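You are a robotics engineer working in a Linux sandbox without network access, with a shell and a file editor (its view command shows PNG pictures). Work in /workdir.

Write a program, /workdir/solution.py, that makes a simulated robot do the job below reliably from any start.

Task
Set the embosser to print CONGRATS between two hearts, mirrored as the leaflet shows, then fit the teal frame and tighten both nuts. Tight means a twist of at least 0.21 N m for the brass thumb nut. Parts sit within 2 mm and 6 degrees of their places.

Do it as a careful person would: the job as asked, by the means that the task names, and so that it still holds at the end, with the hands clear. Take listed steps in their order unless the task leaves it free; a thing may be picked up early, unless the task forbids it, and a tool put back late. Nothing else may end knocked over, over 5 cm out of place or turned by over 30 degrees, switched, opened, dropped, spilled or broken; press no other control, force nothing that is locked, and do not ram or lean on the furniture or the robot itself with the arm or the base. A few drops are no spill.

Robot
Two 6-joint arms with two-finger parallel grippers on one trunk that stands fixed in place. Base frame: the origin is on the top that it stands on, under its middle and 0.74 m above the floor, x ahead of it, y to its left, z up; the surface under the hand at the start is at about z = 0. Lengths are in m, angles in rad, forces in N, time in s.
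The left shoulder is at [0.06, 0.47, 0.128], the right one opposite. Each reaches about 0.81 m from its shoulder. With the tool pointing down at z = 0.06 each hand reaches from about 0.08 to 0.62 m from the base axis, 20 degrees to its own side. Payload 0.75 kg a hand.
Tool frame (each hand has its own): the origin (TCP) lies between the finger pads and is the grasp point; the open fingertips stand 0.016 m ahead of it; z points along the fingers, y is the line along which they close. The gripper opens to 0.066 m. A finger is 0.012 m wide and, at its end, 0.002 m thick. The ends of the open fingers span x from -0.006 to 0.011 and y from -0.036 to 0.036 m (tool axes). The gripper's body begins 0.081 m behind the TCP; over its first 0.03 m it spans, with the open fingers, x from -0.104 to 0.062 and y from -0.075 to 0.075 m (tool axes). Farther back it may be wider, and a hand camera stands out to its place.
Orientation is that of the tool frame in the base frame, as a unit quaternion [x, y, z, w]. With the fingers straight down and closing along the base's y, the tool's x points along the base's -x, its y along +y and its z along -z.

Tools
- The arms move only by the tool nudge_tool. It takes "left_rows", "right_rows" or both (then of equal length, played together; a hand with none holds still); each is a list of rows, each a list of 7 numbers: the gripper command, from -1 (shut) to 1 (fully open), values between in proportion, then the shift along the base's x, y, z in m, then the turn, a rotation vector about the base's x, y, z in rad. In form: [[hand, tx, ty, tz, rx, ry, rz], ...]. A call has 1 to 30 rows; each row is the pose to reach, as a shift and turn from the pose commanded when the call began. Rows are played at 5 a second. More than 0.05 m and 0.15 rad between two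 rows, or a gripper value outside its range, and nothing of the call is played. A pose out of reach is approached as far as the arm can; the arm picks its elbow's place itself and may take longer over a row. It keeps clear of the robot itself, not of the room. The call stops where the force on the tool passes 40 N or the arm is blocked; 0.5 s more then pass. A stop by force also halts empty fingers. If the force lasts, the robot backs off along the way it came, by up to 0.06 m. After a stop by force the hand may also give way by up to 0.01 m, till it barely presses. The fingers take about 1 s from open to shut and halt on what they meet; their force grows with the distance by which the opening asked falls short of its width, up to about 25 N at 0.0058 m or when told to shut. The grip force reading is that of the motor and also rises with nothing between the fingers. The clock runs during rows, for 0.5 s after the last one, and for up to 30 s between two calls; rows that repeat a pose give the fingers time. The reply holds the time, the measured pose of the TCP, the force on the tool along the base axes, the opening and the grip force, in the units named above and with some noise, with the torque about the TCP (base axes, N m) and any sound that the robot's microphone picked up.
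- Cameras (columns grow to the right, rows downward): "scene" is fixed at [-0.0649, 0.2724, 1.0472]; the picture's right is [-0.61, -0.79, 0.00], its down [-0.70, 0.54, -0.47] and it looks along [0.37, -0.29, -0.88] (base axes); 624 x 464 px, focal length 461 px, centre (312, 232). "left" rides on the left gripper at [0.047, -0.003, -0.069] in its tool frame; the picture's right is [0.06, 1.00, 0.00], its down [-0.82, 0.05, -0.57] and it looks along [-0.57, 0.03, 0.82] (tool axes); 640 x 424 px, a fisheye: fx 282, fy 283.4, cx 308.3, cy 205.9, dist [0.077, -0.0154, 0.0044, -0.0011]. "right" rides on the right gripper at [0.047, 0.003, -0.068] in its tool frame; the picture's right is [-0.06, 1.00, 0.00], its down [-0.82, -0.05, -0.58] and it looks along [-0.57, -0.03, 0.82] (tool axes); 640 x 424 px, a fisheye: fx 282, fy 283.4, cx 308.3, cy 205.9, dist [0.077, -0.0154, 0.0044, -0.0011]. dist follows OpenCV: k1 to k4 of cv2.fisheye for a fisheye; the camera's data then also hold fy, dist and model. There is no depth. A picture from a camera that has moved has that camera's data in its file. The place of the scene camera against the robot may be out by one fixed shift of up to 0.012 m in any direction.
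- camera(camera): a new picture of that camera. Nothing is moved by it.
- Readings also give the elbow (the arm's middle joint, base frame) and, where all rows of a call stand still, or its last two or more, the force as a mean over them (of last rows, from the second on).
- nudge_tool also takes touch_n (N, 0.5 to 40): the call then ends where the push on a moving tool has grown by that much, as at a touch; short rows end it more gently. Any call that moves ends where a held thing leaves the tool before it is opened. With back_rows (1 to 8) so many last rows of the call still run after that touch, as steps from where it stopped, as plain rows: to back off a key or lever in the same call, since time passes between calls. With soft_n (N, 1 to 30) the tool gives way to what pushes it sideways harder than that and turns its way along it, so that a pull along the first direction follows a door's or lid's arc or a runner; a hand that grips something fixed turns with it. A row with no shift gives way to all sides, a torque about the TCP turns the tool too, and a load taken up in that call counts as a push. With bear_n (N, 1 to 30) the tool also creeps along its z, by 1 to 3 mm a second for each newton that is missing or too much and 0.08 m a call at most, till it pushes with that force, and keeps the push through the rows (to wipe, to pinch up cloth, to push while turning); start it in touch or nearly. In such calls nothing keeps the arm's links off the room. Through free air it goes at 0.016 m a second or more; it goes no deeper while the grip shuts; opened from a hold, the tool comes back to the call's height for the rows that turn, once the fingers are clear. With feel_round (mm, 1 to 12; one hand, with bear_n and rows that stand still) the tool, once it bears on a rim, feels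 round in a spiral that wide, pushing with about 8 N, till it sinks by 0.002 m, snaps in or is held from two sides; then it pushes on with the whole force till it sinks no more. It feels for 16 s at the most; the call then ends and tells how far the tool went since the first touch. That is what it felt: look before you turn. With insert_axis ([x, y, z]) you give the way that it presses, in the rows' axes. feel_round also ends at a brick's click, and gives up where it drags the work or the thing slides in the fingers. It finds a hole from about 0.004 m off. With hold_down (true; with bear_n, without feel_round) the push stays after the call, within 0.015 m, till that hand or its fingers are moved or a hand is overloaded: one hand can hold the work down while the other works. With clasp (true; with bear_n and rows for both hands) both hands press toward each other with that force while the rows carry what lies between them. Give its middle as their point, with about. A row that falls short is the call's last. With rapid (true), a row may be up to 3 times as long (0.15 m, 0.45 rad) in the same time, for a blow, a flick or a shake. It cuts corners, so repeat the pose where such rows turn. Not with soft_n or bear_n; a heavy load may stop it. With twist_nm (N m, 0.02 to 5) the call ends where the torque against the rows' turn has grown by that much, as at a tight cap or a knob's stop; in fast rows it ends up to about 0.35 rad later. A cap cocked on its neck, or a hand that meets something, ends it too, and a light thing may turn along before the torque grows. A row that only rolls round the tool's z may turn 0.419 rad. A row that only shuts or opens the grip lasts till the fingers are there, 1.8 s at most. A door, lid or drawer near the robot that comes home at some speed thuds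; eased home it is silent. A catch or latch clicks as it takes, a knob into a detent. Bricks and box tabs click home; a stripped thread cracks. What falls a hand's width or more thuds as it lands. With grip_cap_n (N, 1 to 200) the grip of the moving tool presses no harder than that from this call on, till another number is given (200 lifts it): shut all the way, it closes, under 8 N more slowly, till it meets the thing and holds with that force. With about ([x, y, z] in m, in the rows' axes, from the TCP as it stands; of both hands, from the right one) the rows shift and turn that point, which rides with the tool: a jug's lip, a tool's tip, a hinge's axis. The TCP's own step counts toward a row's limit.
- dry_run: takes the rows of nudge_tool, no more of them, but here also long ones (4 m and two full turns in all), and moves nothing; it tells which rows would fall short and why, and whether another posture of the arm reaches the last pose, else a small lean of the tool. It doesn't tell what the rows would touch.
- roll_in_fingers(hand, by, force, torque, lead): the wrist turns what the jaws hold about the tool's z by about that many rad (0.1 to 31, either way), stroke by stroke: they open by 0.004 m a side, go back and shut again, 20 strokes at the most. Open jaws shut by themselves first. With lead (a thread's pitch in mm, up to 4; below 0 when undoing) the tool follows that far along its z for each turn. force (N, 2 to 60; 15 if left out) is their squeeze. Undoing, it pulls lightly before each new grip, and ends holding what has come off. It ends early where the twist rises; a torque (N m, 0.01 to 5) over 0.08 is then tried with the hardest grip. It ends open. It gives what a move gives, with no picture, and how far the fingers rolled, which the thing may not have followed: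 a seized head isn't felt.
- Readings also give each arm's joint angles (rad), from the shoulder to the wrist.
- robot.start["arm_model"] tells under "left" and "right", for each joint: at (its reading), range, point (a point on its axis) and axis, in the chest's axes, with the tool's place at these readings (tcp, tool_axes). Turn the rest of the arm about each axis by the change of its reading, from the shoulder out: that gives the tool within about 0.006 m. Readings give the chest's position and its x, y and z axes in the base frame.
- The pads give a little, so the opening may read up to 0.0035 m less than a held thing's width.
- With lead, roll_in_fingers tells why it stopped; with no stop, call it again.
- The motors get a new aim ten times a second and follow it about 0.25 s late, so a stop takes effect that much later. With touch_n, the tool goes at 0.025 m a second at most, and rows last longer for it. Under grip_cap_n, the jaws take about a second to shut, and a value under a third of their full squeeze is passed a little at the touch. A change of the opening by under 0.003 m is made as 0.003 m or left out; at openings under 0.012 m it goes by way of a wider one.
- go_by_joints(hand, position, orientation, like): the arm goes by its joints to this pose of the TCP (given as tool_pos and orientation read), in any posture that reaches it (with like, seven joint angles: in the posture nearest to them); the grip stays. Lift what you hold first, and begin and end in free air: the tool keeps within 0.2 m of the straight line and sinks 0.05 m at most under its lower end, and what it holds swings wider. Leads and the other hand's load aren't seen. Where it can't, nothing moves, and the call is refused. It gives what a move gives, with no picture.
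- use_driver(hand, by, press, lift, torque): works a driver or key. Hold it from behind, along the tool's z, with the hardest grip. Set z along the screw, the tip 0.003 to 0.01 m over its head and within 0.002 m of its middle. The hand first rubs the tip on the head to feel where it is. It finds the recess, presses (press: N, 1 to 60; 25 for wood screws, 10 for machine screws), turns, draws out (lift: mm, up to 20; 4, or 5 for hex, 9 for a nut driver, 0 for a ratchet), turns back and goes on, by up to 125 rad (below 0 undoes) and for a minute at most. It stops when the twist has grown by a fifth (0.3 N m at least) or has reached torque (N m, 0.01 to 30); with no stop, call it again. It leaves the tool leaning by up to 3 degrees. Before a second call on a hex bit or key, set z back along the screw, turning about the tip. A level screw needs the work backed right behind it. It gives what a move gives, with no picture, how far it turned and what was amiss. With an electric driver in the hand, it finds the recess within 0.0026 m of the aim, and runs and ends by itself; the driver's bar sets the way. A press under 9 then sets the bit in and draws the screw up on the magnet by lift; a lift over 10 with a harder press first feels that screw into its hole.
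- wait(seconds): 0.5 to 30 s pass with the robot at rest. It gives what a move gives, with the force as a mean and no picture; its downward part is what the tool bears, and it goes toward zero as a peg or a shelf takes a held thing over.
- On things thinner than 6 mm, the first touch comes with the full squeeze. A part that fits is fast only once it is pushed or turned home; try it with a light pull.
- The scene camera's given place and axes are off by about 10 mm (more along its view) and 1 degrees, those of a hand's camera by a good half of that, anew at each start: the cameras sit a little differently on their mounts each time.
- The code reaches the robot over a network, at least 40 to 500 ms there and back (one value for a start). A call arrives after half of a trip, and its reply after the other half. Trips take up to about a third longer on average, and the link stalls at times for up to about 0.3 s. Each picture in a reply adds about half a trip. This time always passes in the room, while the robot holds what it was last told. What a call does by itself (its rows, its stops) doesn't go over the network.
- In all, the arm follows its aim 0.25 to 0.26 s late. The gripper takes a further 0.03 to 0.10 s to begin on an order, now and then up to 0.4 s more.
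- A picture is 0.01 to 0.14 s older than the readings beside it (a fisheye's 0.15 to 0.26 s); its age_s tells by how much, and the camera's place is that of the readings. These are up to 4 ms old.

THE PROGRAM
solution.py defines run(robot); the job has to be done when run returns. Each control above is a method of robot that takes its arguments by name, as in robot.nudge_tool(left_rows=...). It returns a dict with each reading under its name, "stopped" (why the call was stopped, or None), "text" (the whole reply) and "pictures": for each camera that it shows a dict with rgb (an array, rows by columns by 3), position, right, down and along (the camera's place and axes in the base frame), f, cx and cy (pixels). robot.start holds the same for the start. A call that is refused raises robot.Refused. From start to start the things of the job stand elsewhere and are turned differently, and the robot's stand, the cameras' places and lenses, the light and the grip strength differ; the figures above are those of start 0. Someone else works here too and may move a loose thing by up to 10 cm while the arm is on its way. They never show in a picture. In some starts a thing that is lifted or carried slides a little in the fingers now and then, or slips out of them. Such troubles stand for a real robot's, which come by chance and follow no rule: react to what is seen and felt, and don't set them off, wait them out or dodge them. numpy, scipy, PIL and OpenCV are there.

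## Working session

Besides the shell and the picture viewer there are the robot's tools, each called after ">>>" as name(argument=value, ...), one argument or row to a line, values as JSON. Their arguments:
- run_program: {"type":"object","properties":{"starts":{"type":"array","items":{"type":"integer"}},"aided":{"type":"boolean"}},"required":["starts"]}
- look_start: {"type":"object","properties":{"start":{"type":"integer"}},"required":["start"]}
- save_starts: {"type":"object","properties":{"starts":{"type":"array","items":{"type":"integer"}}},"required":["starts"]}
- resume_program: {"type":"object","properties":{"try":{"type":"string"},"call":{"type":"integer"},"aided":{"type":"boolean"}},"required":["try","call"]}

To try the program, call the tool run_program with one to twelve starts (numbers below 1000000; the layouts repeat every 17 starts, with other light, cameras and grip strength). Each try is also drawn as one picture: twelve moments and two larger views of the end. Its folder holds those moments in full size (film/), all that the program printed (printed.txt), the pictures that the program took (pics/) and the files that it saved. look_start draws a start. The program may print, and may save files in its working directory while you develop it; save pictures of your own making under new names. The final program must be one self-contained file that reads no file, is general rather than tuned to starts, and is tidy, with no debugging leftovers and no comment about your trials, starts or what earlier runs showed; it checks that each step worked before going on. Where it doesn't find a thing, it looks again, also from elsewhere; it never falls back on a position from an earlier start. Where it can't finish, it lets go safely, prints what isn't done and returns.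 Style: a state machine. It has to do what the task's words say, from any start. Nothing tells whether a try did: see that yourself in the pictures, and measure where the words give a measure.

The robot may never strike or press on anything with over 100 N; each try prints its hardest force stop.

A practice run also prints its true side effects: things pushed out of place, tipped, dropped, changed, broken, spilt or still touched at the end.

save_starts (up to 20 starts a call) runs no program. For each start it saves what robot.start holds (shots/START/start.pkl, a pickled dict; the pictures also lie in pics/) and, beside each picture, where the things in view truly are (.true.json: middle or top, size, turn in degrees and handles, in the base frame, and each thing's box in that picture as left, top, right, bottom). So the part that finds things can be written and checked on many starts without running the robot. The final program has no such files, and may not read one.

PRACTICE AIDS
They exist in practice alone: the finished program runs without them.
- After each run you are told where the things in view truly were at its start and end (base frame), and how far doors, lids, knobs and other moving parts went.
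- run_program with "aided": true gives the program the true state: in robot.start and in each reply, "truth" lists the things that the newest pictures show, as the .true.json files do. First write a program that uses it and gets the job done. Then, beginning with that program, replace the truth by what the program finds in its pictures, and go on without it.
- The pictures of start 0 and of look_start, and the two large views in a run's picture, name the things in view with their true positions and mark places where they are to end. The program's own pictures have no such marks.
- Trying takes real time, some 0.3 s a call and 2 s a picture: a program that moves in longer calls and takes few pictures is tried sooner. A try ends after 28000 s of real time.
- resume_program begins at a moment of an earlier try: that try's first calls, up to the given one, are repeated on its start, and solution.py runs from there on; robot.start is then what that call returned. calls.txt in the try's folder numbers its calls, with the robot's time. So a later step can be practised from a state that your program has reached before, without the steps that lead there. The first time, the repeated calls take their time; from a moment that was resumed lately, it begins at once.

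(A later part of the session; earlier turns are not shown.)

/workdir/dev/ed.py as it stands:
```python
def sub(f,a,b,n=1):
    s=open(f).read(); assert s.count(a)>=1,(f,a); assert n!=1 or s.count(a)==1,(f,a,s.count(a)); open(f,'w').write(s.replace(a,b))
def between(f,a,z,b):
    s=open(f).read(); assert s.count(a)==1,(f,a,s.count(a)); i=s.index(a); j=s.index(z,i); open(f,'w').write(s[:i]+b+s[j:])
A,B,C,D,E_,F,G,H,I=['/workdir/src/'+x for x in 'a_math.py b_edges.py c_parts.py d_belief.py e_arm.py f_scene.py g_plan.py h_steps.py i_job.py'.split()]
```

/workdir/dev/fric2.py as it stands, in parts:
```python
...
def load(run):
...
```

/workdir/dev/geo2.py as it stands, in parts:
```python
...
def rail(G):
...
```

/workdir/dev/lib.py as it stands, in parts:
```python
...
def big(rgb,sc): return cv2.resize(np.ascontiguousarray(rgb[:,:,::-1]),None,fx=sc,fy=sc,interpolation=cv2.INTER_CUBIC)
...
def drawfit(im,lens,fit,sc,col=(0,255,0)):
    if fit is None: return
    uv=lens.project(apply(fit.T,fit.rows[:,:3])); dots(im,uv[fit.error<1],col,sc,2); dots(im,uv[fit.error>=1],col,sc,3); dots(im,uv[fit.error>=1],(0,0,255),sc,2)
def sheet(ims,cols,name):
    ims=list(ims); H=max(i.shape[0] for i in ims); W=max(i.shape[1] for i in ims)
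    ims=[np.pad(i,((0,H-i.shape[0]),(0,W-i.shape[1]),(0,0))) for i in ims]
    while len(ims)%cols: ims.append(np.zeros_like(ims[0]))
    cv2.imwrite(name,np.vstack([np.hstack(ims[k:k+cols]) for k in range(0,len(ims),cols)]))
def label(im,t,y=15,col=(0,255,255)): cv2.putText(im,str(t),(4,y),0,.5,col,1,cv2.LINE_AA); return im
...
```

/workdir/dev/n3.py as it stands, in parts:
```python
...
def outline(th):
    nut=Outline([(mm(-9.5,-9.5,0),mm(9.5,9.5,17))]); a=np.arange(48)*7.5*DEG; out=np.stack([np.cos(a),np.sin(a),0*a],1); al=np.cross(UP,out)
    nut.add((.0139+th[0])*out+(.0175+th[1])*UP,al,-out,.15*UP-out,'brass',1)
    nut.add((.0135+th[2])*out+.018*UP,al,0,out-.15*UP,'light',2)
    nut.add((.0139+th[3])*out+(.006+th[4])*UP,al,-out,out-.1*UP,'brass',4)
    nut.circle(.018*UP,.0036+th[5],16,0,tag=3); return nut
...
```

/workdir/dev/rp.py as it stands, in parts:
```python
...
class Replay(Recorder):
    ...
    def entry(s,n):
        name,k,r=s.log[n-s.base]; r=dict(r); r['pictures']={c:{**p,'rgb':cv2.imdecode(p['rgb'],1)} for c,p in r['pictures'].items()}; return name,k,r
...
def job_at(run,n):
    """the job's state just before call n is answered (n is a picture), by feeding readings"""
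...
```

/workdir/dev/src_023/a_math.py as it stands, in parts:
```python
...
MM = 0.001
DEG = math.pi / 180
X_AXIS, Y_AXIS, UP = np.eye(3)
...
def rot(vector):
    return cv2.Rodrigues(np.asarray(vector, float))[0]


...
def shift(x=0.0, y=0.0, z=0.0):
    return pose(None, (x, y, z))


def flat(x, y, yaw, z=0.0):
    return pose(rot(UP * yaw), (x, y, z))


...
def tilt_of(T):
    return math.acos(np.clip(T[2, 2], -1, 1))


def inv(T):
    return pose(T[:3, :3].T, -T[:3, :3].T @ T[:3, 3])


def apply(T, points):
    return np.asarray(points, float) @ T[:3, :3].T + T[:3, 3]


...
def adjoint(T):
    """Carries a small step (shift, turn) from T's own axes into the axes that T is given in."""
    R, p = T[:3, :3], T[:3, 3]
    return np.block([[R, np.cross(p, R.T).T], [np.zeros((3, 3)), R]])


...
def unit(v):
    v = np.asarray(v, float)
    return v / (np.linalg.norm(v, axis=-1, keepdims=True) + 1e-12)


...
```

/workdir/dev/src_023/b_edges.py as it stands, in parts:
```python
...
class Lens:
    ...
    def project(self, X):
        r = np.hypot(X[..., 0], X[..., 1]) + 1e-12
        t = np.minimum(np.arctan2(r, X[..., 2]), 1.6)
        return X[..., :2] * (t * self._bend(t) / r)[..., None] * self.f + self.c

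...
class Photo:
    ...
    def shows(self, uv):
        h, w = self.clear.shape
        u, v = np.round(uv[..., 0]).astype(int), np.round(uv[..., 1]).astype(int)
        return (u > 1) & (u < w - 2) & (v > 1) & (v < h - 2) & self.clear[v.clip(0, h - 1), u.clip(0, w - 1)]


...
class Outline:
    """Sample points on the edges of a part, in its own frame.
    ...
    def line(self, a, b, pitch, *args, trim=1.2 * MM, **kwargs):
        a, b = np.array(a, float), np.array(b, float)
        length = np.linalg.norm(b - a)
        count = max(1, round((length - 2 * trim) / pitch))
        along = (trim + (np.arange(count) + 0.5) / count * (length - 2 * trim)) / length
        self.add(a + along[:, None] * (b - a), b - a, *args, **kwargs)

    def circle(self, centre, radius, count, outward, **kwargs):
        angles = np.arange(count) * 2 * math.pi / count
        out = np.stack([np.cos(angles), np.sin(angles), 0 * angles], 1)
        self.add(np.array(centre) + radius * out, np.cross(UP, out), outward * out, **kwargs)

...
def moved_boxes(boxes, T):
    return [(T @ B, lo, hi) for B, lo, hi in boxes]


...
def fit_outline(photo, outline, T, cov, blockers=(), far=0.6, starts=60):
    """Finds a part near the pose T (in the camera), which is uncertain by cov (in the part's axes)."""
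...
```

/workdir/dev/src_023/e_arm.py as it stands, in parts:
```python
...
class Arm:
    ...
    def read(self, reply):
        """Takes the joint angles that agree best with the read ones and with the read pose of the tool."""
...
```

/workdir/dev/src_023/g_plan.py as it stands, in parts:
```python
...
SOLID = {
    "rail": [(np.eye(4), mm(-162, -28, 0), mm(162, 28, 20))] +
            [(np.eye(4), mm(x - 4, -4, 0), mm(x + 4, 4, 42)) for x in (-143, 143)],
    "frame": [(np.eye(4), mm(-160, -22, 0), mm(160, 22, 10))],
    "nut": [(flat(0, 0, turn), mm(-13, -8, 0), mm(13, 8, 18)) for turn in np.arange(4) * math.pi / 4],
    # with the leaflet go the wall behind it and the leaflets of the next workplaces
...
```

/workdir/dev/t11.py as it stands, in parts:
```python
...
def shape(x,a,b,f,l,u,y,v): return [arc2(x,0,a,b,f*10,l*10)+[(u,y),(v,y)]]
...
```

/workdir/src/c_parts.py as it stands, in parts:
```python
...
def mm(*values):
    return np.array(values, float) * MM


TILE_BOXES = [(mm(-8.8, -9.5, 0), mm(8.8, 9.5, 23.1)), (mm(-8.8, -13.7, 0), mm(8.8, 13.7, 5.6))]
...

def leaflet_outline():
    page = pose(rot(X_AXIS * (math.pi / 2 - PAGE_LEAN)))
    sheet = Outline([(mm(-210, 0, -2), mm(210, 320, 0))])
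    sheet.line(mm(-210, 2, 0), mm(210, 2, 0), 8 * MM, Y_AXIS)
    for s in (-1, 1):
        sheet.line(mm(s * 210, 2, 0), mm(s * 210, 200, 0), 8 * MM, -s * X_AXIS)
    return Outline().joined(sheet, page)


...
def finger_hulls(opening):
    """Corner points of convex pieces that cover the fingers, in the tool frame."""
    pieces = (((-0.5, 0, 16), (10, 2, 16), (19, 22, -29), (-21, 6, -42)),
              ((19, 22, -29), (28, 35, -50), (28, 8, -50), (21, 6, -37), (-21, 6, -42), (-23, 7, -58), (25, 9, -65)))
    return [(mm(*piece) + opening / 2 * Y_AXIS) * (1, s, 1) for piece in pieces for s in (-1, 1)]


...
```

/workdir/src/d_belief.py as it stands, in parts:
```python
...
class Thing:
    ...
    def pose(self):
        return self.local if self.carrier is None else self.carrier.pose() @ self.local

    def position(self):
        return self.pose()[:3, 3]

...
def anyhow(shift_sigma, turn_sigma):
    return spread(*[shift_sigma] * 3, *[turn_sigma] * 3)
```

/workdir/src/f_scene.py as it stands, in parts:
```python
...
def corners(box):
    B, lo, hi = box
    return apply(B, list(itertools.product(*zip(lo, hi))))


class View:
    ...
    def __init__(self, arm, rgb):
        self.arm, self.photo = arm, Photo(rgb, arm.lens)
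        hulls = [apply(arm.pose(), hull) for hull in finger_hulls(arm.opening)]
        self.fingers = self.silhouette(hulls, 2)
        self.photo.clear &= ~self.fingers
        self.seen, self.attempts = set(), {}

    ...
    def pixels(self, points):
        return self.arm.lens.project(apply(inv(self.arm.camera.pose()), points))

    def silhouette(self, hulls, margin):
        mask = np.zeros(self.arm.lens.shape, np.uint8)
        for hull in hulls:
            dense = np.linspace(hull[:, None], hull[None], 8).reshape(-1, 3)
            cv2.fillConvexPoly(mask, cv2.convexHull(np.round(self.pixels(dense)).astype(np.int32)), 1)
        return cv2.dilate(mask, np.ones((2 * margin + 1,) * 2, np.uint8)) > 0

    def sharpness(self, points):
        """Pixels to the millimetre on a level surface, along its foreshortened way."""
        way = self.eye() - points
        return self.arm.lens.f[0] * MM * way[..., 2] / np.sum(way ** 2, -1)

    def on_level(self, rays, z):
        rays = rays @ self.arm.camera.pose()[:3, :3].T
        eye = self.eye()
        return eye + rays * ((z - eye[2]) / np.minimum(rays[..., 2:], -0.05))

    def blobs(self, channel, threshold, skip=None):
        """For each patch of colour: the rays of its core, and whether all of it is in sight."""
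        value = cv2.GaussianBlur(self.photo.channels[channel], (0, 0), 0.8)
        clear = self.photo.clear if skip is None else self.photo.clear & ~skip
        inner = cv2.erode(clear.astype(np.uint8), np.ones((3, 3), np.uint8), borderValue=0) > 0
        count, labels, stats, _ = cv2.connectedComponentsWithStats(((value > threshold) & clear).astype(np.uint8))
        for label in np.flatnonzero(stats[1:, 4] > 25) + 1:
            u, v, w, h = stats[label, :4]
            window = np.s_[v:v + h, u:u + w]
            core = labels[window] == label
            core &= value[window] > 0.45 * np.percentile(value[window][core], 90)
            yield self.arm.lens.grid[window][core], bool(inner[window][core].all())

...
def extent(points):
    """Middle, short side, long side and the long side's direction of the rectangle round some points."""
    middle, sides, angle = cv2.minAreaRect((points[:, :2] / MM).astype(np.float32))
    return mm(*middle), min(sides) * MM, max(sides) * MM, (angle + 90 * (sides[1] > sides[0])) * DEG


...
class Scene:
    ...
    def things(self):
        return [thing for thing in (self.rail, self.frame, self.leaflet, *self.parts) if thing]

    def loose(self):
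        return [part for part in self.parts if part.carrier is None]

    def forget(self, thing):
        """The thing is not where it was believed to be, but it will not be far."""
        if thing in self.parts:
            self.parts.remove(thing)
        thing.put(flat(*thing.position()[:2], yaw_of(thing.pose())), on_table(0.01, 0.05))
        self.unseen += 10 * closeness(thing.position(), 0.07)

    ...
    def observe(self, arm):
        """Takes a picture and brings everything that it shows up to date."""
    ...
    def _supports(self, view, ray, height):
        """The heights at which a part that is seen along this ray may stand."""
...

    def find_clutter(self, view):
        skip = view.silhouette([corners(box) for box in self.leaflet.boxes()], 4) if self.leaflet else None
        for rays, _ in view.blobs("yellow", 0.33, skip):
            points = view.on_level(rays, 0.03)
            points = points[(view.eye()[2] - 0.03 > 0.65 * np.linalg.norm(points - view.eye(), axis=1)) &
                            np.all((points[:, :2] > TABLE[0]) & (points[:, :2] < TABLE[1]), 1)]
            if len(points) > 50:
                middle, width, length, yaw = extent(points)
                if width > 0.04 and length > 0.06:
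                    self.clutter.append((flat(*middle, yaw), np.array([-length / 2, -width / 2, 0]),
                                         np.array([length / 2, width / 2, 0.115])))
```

View /workdir/dev/a.png

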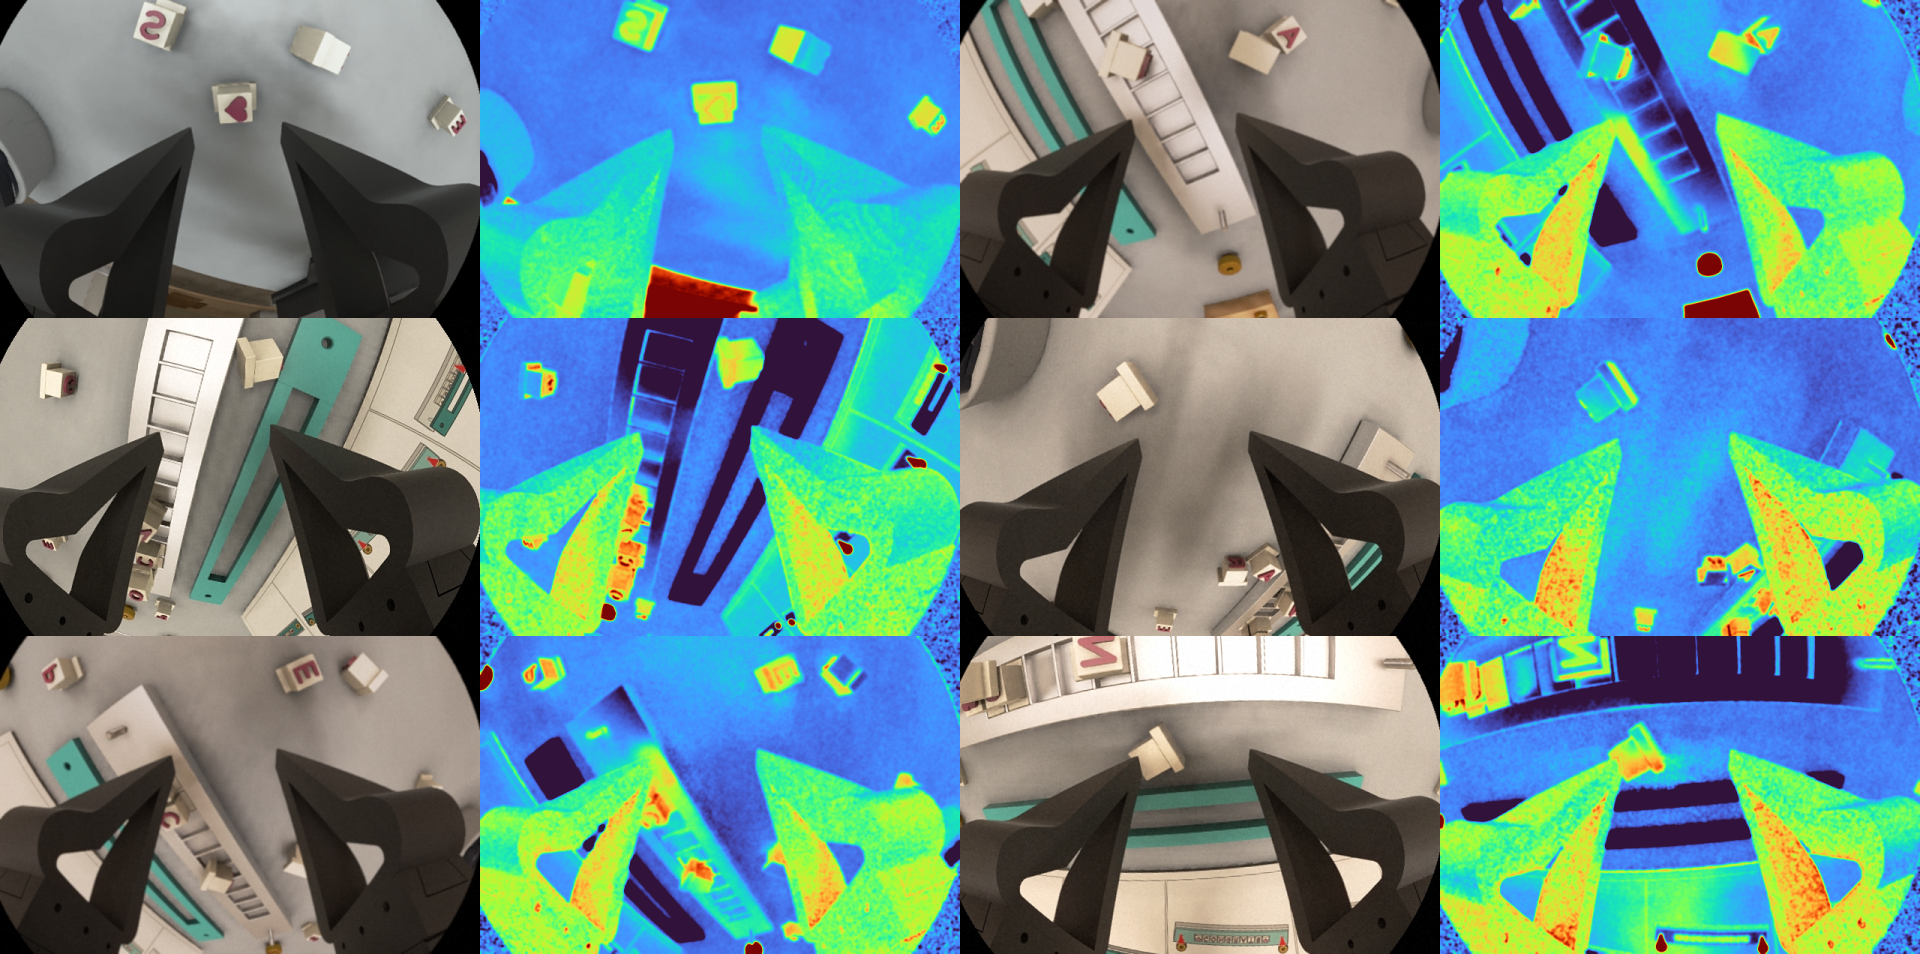

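```bash
cd /workdir; python3 - <<'E'
exec(open('dev/ed.py').read())
sub(C,'''def leaflet_outline():''','''class Fallen:
    """A kind of part as it shows from any side: its outline, and poses about its middle that cover all ways to lie."""

    def __init__(self, is_nut):
        if is_nut:
            self.outline, middle = Outline(), 11 * MM
            self.outline.boxes = [(flat(0, 0, turn), mm(-r, -r, low), mm(r, r, high)) for turn in (0, 0.52, 1.05)
                                  for r, low, high in ((9.6, 7.3, 17.6), (5.2, 0.2, 7.3))]
            for z, radius, count in ((17.7, 13.8, 36), (7.1, 13.9, 36), (0, 7.3, 20), (17.8, 3.6, 10), (0.1, 3.4, 10)):
                self.outline.circle(z * MM * UP, radius * MM, count, 0)
        else:
            self.outline, middle = Outline(TILE_BOXES), 11 * MM
            for lo, hi in TILE_BOXES:
                lo = np.r_[lo[:2], 0 if hi[2] < 10 * MM else TILE_BOXES[1][1][2]]
                for a, b in itertools.combinations(itertools.product(*zip(lo, hi)), 2):
                    if np.count_nonzero(np.subtract(a, b)) == 1:
                        self.outline.line(a, b, 3 * MM)
        self.poses = []
        for tilt in np.arange(0, 181, 22.5) * DEG:
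            for heading in np.linspace(0, 2 * math.pi, max(round(14 * math.sin(tilt)), 1), endpoint=False):
                for spin in np.arange(1 if is_nut else 6) * 30 * DEG:
                    self.poses.append(flat(0, 0, heading) @ pose(rot(Y_AXIS * tilt)) @ flat(0, 0, spin, -middle))


def leaflet_outline():''')
sub(F,'''    def find_clutter(self, view):''','''    # -- finding a part that has fallen over

    def _refit(self, view, outline, T, turn_sigma, shift_sigma):
        camera = view.arm.camera.pose()
        ray = unit(T[:3, :3].T @ (camera[:3, 3] - T[:3, 3]))
        cov = anyhow(shift_sigma, turn_sigma) + (3 * MM) ** 2 * np.outer(*[np.r_[ray, 0, 0, 0]] * 2)
        about = adjoint(shift(z=11 * MM))
        boxes = [box for thing in self.things() if np.linalg.norm(thing.position() - T[:3, 3]) < 0.07 and thing in self.parts
                 for box in thing.boxes()]
        fit = fit_outline(view.photo, outline, inv(camera) @ T, about @ cov @ about.T, moved_boxes(boxes, inv(T)), starts=16)
        return (fit.count * fit.share ** 2, camera @ fit.T, fit) if fit else (0, T, None)

    def odd_spots(self, view, kind):
        known = view.silhouette([corners(box) for thing in self.things() if thing in (*self.parts, self.leaflet) for box in thing.boxes()] +
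                                [corners(box) for box in self.clutter], 3) | view.silhouette(view.hulls, 6)
        channels = view.photo.channels
        light = channels["light"]
        around = cv2.resize(cv2.medianBlur((light[::8, ::8] * 60 + 100).astype(np.uint8), 15), light.shape[::-1]) / 60 - 100 / 60
        shiny = view.silhouette([corners(box) for box in moved_boxes(SOLID["rail"], self.rail.pose())], 2)
        channels["cream"] = (channels["yellow"] + 0.5 * np.maximum(light - around, 0) * ~shiny).astype(np.float32)
        for rays, _ in view.blobs(*(("yellow or glare", 0.42) if kind == "nut" else ("cream", 0.08)), known, 0):
            for z in self._supports(view, rays.mean(0), 11 * MM):
                middle, width, length, _ = extent(view.on_level(rays, z + 11 * MM))
                spot = np.r_[middle, z + 11 * MM]
                if width > 14 * MM and length < 50 * MM and view.sharpness(spot) > 0.9:
                    yield spot

    def find_clutter(self, view):''')
sub(F,'''        hulls = [apply(arm.pose(), hull) for hull in finger_hulls(arm.opening)]
        self.fingers = self.silhouette(hulls, 2)
        self.photo.clear &= ~self.fingers
''','''        self.hulls = [apply(arm.pose(), hull) for hull in finger_hulls(arm.opening)]
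        self.photo.clear &= ~self.silhouette(self.hulls, 2)
''')
sub(F,'skip=None):\n        """For each patch','skip=None, share=0.45):\n        """For each patch')
sub(F,'value[window] > 0.45 * np','value[window] > share * np')
E
cat > dev/t47.py <<'E'
# collect frozen views (belief-corrected cameras) for the fallen-part data
exec(open('/workdir/dev/rp.py').read().split("if __name__")[0])
import copy,time
def frozen(run,n):
    job,R,arm=job_at(run,n); tr=R.entry(n)[2].get('truth',[])
    if job.part is not None and job.part.carrier is arm and arm.opening>.04: job.scene.forget(job.part)
    v=job.scene.observe(arm); return job,v,tr
def fallen_truth(tr): return [t for t in tr if ('tile' in t['name'] or 'thumb nut' in t['name']) and (t.get('tilt',0)>10 or t['centre'][2]>.029) and t['centre'][2]<.056]
if __name__=='__main__':
  for s in sys.argv[1:]:
    run=f'025_start{s}'
    drops=[int(m) for m in re.findall(r'DROP (\d+)',open(f'runs/{run}/trace.txt').read())]
    R=Replay(run)
    for d in drops:
        pics=[n for n in range(d,min(d+9,len(R.log))) if R.log[n][0]=='camera'][:3]
        for n in pics:
            job,v,tr=frozen(run,n); sc=job.scene; line=[]
            spots={k:list(sc.odd_spots(v,k)) for k in ('nut','tile')}; used=set()
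            for t in fallen_truth(tr):
                c=np.array(t['centre']); k='nut' if 'nut' in t['name'] else 'tile'
                if v.sharpness(c)<.95 or not v.photo.shows(v.pixels(c[None]))[0]: continue
                near=[p for p in sc.parts if np.linalg.norm(p.position()[:2]-c[:2])<.014 and p.carrier is None]
                e=sorted(((np.linalg.norm(p-c),i) for i,p in enumerate(spots[k])))
                used|={(k,i) for x,i in e if x<.025}
                line.append(f"{t['name'].split()[-2]}/{t['tilt']}:"+(f"READ({near[0].kind},{near[0].position()[2]*1e3:.0f})" if near else f"{e[0][0]*1e3:.0f}" if e and e[0][0]<.025 else "MISS"))
            print(s,n,*line,'| false',sum((k,i) not in used for k in spots for i in range(len(spots[k]))))
E
(python3 dev/t47.py 5 8 > /tmp/o1 &  python3 dev/t47.py 12 14 > /tmp/o2; wait); cat /tmp/o1 /tmp/o2 | grep -v "^[0-9]* [0-9]* | false 0" | paste - - | cut -c1-230
```

```text
5 90 o/0:MISS | false 0	5 92 o/0:MISS | false 0
5 94 o/0:MISS | false 1	5 105 o/0:MISS n/0:READ(N,17) | false 0
5 107 n/0:READ(N,21) | false 0	5 109 o/0:MISS n/0:READ(N,20) | false 3
5 123 o/0:MISS n/0:2 | false 3	5 125 n/0:READ(N,18) | false 0
5 127 o/0:MISS n/0:READ(N,19) | false 0	5 143 r/104:1 | false 0
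5 145 r/104:4 | false 1	5 165 | false 3
5 167 | false 5	5 180 t/90:3 | false 0
5 197 r/104:2 | false 1	5 201 r/104:MISS | false 0
5 214 n/0:READ(N,17) | false 1	5 216 | false 2
5 218 n/0:MISS r/104:6 | false 0	5 264 o/0:MISS n/0:READ(N,16) thumb/135:7 | false 1
5 266 o/0:MISS thumb/135:7 | false 2	5 268 thumb/135:7 | false 2
8 87 o/90:3 | false 2	8 89 o/90:6 | false 0
8 91 o/90:5 | false 0	8 102 o/90:9 n/90:MISS | false 0
8 104 o/90:5 n/90:5 | false 0	8 106 o/90:13 n/90:MISS | false 0
8 117 n/90:4 g/165:6 | false 0	8 119 n/90:MISS g/165:7 | false 1
8 121 o/90:4 g/165:6 | false 3	8 136 o/90:3 | false 0
8 138 r/104:8 | false 1	8 169 n/90:MISS g/90:4 | false 1
8 171 n/90:MISS g/90:7 a/104:4 | false 0	8 173 g/90:6 a/104:4 | false 0
8 188 t/90:5 | false 0	8 190 t/90:9 | false 2
8 192 t/90:8 | false 1	8 207 g/90:5 | false 4
8 211 | false 3	8 222 heart/104:3 n/90:8 | false 0
8 224 heart/104:4 | false 0	8 226 heart/104:3 n/90:21 g/90:5 | false 0
8 241 thumb/46:4 | false 1	8 243 thumb/46:4 | false 2
8 245 thumb/46:3 | false 1	8 256 thumb/180:7 | false 1
8 260 thumb/180:7 | false 2	12 98 o/0:MISS | false 8
12 100 o/0:MISS | false 0	12 102 o/0:MISS | false 0
12 131 o/0:MISS n/0:READ(N,18) | false 2	12 133 n/0:READ(N,18) | false 0
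12 135 o/0:MISS n/0:READ(N,19) | false 3	12 147 o/0:MISS n/0:9 | false 0
12 149 n/0:5 g/90:3 | false 0	12 151 o/0:MISS n/0:READ(N,18) g/90:7 | false 0
12 162 | false 2	12 164 | false 1
12 166 | false 1	12 182 r/90:2 | false 0
12 184 r/90:2 | false 1	12 202 t/90:4 | false 0
12 216 g/90:3 | false 0	12 218 g/90:3 | false 1
12 220 g/90:3 | false 0	12 233 n/0:2 heart/100:5 | false 1
12 235 n/0:2 heart/100:5 | false 0	12 237 n/0:14 g/90:3 heart/100:4 | false 0
12 248 r/90:3 | false 0	12 250 t/90:3 | false 0
12 252 t/90:MISS thumb/180:2 | false 1	12 265 | false 1
14 89 o/0:MISS | false 2	14 91 o/0:MISS | false 5
14 93 o/0:MISS | false 0	14 105 o/0:MISS n/21:READ(N,14) | false 0
14 107 n/21:READ(N,18) | false 3	14 109 o/0:MISS n/21:READ(N,15) | false 3
14 138 o/0:MISS n/21:READ(N,16) g/90:5 | false 6	14 140 g/90:5 | false 0
14 142 n/21:READ(N,16) g/90:8 | false 0	14 153 n/21:READ(N,18) r/90:4 | false 0
14 155 n/21:READ(N,15) r/90:4 | false 0	14 157 | false 1
14 173 r/90:4 | false 3	14 177 r/90:5 | false 2
14 205 | false 1	14 207 t/104:3 | false 2
14 209 | false 1	14 222 s/90:4 | false 0
14 224 s/90:6 | false 0	14 226 s/90:5 | false 0
14 247 thumb/180:READ(nut,-0) | false 0	14 251 thumb/180:READ(nut,-0) | false 0
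14 266 | false 2	
```

```bash
cd /workdir; cat > dev/t48.py <<'E'
exec(open('/workdir/dev/t47.py').read().split("if __name__")[0])
FAL={'nut':Fallen(True),'tile':Fallen(False)}
def guess(sc,v,k,spot):
    out=[sc._refit(v,FAL[k].outline,shift(*spot)@T,0.18,2.5*MM) for T in FAL[k].poses]
    out.sort(key=lambda e:-e[0]); return [e for e in out[:16] if e[2]]
def crop(run,n,v,fit,txt):
    R=REP[run]; nm,k,r=R.entry(n); im=big(r['pictures'][k['camera']]['rgb'],2); drawfit(im,v.arm.lens,fit,2)
    c=v.arm.lens.project(apply(fit.T,[0,0,.011]))*2; im=cv2.getRectSubPix(im,(230,230),(float(c[0]),float(c[1]))); return label(im,txt)
if __name__=='__main__':
  ims=[]
  for s in sys.argv[2:]:
    run=f'025_start{s}'
    drops=[int(m) for m in re.findall(r'DROP (\d+)',open(f'runs/{run}/trace.txt').read())]
    R=Replay(run)
    for d in drops:
        pics=[n for n in range(d,min(d+9,len(R.log))) if R.log[n][0]=='camera'][:3]
        V=[frozen(run,n) for n in pics]
        for job,v,tr in V:
            for p in list(job.scene.loose()):
                if any(np.linalg.norm(p.position()[:2]-t['centre'][:2])<.015 for t in fallen_truth(tr)): job.scene.parts.remove(p)
        job,v,tr=V[1]; sc=job.scene
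        for k in ('nut','tile'):
            for spot in sc.odd_spots(v,k):
                t0=time.process_time(); G=guess(sc,v,k,spot)
                if not G: continue
                true=[t for t in fallen_truth(tr) if np.linalg.norm(spot-t['centre'])<.015 and ('nut' in t['name'])==(k=='nut')]
                res=[]
                for sco,T,fit in G:
                    fits=[fit]
                    for j2,v2,_ in (V[2],V[0]):
                        s2,T2,f2=j2.scene._refit(v2,FAL[k].outline,T,0.04,1*MM); sco+=s2; fits.append(f2)
                    res.append((sco,T,fits))
                res.sort(key=lambda e:-e[0]); sco,T,fits=res[0]
                alt=[r for r in res if abs(r[1][:3,2]@T[:3,2])<.9 or r[1][:3,2]@T[:3,2]<0]
                print(s,pics[1],k,'true',true[0]['tilt'] if true else None,'est %.0f'%(tilt_of(T)/DEG),'z %.0f'%(apply(T,[0,0,.013 if k=='tile' else .009])[2]*1e3),'score %.0f'%sco,'alt %.0f'%(alt[0][0] if alt else 0),[f'{f.count}/{len(f.error)}' for f in fits if f],'first %.2f'%G[0][2].share,'cpu %.0f'%(time.process_time()-t0),flush=True)
                ims.append(crop(run,pics[1],v,fits[0],f"{s}/{pics[1]} {true[0]['tilt'] if true else None} {tilt_of(T)/DEG:.0f}"))
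  pickle.dump(ims,open(f'/tmp/ims{sys.argv[1]}.pkl','wb'))
E
cat > dev/t48.sh <<'E'
(python3 dev/t48.py 1 5 8 > /tmp/o1 &  python3 dev/t48.py 2 12 14 > /tmp/o2; wait); cat /tmp/o1 /tmp/o2
python3 -c "
exec(open('dev/lib.py').read()); sheet(pickle.load(open('/tmp/ims1.pkl','rb'))+pickle.load(open('/tmp/ims2.pkl','rb')),8,'dev/a.png')"
E
bash dev/t48.sh
```

```text
Traceback (most recent call last):
Traceback (most recent call last):
  File "/workdir/dev/t48.py", line 1, in <module>
    exec(open('/workdir/dev/t47.py').read().split("if __name__")[0])
    ~~~~^^^^^^^^^^^^^^^^^^^^^^^^^^^^^^^^^^^^^^^^^^^^^^^^^^^^^^^^^^^^
  File "/workdir/dev/t48.py", line 1, in <module>
    exec(open('/workdir/dev/t47.py').read().split("if __name__")[0])
    ~~~~^^^^^^^^^^^^^^^^^^^^^^^^^^^^^^^^^^^^^^^^^^^^^^^^^^^^^^^^^^^^
  File "<string>", line 2
    exec(open('/workdir/dev/rp.py').read().split("
  File "<string>", line 2
    exec(open('/workdir/dev/rp.py').read().split("
SyntaxError: unterminated string literal (detected at line 2)
                                                 ^
SyntaxError: unterminated string literal (detected at line 2)
Traceback (most recent call last):
  File "<string>", line 2, in <module>
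    exec(open('dev/lib.py').read()); sheet(pickle.load(open('/tmp/ims1.pkl','rb'))+pickle.load(open('/tmp/ims2.pkl','rb')),8,'dev/a.png')
                                                       ~~~~^^^^^^^^^^^^^^^^^^^^^^
FileNotFoundError: [Errno 2] No such file or directory: '/tmp/ims1.pkl'
```

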